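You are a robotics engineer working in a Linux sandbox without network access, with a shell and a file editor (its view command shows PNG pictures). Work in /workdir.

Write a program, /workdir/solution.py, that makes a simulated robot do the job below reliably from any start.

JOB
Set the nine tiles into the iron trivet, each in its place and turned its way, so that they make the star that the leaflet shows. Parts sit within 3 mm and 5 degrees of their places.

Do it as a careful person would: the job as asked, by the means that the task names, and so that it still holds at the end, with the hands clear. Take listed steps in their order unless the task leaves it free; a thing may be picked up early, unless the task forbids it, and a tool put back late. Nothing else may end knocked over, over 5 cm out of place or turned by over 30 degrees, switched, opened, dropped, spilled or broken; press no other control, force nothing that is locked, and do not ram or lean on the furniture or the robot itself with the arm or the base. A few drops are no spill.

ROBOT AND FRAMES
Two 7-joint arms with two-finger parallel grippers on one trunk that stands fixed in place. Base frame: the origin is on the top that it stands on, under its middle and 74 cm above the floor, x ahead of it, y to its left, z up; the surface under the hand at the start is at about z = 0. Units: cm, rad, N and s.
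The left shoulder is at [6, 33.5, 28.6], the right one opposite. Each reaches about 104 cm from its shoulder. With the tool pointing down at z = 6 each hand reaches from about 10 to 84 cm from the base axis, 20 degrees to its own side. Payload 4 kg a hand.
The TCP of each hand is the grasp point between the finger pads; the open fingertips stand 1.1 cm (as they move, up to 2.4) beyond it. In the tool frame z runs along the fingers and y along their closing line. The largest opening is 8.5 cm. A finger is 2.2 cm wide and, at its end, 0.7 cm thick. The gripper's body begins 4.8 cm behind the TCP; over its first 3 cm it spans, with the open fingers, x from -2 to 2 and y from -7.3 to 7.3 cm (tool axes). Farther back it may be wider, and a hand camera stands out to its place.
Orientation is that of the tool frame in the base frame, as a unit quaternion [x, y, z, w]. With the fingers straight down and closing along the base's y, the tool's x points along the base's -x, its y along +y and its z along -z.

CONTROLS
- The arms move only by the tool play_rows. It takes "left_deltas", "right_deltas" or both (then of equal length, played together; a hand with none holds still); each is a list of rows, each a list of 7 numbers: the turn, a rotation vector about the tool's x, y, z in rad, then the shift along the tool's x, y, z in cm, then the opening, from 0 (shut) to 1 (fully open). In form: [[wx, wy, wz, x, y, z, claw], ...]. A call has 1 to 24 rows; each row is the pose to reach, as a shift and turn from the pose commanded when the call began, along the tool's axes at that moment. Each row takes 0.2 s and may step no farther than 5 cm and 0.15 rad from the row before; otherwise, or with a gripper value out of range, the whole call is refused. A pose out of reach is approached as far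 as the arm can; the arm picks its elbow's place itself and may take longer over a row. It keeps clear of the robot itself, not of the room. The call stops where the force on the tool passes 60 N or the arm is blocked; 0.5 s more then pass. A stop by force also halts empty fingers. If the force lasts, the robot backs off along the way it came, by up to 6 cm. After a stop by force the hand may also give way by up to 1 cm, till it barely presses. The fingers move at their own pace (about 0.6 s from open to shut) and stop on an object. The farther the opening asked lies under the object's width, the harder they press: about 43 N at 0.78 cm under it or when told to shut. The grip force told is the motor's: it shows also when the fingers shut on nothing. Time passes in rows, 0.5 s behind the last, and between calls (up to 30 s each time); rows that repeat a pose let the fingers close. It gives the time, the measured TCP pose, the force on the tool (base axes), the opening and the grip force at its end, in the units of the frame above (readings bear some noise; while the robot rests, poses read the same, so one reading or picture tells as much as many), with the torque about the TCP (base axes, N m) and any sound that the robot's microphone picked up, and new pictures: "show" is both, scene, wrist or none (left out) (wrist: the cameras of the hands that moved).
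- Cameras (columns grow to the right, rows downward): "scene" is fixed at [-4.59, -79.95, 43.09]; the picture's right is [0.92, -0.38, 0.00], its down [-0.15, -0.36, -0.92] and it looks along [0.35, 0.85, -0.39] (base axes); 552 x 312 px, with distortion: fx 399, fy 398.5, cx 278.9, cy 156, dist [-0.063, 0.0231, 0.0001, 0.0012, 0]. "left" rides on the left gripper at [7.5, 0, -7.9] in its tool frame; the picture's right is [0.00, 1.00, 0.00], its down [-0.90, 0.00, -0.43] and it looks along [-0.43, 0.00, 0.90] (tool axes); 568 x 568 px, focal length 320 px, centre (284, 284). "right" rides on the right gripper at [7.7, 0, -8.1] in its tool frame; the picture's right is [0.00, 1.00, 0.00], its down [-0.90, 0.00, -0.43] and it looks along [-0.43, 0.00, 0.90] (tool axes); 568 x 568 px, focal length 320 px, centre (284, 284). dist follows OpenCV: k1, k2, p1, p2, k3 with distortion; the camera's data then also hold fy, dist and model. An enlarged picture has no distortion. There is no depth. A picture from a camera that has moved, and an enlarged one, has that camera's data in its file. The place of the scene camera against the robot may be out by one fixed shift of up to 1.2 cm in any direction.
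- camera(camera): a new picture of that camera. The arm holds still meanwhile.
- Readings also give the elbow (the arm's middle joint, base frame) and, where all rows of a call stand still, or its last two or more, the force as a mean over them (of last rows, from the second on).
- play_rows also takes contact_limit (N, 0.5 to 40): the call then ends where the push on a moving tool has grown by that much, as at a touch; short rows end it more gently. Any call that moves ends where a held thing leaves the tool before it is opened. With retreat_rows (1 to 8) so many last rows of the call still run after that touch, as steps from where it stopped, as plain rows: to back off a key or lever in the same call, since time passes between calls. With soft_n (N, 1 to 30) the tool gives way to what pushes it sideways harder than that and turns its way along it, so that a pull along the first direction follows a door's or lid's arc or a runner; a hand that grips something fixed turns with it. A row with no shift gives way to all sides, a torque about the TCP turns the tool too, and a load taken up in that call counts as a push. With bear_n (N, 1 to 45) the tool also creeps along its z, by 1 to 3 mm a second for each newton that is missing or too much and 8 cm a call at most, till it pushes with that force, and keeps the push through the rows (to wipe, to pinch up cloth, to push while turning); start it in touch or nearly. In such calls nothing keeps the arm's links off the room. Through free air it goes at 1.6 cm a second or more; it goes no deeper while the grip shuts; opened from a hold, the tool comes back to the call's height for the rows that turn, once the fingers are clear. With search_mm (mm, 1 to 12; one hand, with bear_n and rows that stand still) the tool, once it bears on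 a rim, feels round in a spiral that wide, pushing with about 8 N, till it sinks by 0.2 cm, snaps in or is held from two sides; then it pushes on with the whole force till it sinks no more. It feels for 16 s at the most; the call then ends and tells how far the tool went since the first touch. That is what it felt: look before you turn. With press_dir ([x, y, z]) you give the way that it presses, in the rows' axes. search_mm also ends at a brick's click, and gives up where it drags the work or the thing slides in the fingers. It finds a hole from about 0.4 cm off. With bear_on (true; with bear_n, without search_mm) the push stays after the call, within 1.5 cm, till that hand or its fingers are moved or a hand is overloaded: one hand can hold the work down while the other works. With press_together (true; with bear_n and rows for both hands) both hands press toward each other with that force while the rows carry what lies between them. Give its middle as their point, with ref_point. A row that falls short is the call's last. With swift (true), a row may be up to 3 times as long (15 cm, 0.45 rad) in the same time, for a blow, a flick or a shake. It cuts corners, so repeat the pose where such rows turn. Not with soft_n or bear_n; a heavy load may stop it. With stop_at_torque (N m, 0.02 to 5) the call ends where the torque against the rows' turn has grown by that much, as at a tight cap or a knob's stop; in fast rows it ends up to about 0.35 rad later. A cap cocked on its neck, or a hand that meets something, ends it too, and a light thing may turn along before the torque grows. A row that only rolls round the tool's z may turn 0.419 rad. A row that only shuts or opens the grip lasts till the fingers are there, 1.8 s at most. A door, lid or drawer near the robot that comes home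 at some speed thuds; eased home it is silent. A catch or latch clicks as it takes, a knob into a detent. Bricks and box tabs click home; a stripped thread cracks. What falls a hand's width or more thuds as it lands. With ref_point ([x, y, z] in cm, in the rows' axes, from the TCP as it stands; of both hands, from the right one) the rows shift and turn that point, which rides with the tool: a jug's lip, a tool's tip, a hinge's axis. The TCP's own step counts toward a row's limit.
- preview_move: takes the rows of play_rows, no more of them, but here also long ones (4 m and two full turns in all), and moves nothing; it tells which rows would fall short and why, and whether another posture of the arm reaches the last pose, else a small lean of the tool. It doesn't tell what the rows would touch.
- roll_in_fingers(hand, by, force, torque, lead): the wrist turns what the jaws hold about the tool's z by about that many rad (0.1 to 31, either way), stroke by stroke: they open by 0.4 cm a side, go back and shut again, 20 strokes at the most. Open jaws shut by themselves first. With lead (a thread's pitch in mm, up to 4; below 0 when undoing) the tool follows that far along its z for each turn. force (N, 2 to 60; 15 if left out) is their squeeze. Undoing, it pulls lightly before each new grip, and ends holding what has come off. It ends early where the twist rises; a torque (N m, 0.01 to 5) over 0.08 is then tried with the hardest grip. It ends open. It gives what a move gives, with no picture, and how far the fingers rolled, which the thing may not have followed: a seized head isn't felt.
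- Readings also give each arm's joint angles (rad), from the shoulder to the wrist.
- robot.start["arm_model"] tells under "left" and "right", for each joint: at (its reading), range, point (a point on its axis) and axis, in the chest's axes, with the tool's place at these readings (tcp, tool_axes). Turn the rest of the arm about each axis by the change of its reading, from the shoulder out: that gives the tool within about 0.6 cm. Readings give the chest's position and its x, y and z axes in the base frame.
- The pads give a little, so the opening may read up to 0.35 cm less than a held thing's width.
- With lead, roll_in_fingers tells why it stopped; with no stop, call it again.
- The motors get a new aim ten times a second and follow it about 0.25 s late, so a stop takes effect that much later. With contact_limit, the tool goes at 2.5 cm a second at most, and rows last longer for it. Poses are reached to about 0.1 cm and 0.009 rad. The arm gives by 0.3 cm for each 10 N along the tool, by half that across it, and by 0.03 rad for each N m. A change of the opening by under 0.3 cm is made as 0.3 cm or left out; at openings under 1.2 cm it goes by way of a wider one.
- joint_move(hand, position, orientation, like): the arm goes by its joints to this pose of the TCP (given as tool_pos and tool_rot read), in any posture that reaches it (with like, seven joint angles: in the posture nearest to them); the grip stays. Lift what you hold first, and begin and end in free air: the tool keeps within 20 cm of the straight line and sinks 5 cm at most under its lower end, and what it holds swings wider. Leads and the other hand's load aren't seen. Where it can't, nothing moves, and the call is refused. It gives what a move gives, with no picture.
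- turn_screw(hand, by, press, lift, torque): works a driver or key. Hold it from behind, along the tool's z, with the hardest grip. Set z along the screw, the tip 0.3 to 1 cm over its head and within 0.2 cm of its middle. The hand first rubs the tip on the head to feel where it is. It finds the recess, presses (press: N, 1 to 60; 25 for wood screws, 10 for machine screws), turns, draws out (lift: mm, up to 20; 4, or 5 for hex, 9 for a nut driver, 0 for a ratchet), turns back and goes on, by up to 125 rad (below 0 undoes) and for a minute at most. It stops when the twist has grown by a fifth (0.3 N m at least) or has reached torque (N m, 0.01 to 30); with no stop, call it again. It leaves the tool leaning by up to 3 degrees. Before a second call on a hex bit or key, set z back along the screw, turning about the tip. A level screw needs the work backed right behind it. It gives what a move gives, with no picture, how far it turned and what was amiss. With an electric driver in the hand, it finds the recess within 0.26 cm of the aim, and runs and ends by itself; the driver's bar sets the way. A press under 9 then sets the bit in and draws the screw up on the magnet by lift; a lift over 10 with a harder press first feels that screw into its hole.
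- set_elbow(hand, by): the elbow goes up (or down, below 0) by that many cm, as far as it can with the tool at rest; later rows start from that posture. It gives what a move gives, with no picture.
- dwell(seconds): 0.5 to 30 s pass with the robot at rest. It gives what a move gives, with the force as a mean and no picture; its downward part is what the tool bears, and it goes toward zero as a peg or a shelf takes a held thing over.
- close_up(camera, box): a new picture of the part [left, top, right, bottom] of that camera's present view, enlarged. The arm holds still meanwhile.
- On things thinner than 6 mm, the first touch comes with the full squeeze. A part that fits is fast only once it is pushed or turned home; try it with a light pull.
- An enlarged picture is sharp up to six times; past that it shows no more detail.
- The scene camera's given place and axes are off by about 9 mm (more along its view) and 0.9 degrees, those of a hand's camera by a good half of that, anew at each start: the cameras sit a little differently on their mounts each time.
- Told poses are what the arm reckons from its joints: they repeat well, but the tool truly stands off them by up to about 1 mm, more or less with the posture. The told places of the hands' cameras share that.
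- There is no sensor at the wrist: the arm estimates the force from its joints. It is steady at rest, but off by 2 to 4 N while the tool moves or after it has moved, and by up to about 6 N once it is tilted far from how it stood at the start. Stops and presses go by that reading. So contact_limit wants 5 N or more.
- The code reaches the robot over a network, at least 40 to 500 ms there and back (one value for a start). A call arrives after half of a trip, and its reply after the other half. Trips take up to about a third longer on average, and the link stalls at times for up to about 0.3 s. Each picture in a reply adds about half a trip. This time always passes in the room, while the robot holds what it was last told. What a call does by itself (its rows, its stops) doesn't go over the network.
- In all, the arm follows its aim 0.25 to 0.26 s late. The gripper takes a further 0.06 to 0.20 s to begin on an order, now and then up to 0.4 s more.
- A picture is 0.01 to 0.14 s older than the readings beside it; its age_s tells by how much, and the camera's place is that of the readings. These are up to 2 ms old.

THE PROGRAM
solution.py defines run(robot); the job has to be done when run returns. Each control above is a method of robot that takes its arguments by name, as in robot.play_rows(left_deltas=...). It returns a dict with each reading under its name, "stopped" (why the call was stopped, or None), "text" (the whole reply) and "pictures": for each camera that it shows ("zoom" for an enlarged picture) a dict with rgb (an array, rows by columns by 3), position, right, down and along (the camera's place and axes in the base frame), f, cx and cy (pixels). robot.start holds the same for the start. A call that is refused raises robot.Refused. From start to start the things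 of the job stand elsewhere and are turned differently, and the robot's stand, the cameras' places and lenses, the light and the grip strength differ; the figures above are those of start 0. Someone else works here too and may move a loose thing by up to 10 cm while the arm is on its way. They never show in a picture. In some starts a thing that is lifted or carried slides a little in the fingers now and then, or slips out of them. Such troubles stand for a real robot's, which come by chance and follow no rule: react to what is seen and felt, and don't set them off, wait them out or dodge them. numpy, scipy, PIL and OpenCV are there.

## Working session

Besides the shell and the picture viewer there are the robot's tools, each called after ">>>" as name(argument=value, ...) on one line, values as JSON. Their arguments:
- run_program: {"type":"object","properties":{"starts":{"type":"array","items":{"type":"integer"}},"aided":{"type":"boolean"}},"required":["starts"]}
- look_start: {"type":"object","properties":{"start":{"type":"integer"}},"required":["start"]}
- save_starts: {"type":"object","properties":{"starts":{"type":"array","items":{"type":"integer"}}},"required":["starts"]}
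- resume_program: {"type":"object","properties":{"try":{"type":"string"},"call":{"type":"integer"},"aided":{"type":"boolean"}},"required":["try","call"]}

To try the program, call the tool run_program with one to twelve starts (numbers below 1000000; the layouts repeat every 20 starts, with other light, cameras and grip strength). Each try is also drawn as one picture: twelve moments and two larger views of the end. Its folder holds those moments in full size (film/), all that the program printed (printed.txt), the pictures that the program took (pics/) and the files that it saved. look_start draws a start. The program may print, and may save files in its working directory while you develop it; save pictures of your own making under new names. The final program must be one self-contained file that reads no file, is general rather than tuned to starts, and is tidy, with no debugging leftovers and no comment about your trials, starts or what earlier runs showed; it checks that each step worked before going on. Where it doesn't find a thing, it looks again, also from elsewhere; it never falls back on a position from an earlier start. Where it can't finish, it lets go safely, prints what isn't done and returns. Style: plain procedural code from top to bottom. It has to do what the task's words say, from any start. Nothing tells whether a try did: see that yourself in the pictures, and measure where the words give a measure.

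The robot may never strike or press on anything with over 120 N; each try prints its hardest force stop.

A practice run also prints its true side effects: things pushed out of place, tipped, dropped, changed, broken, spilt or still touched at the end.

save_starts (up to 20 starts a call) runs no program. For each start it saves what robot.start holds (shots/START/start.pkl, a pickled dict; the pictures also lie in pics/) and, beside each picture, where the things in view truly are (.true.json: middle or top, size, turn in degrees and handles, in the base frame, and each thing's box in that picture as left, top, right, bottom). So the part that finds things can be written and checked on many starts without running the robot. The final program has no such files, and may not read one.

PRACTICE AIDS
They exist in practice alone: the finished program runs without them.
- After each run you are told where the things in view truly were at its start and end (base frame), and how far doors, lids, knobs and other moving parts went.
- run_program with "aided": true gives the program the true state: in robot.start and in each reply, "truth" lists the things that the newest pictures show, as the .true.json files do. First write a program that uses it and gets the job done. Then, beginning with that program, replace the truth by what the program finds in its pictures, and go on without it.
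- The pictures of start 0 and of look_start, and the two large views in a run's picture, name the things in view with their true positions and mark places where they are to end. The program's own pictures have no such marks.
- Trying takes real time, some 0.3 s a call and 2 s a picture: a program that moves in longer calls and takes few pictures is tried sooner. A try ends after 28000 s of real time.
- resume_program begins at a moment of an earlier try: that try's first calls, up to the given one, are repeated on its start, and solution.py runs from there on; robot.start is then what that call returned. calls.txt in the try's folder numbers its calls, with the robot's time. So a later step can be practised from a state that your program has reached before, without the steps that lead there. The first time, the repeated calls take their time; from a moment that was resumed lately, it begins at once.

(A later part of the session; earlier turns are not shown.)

View /workdir/runs/025_start75/film.png

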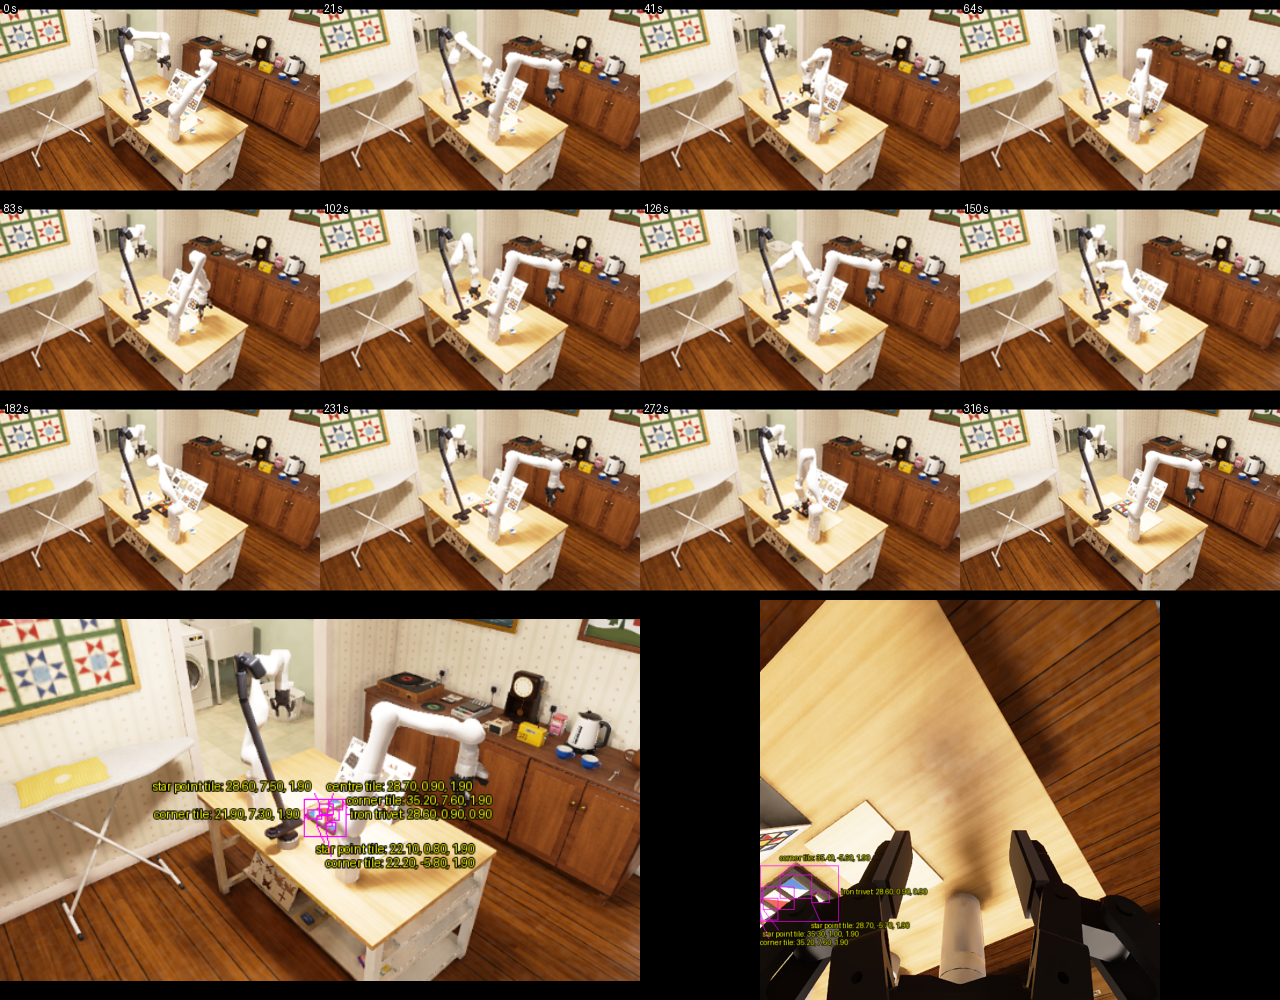

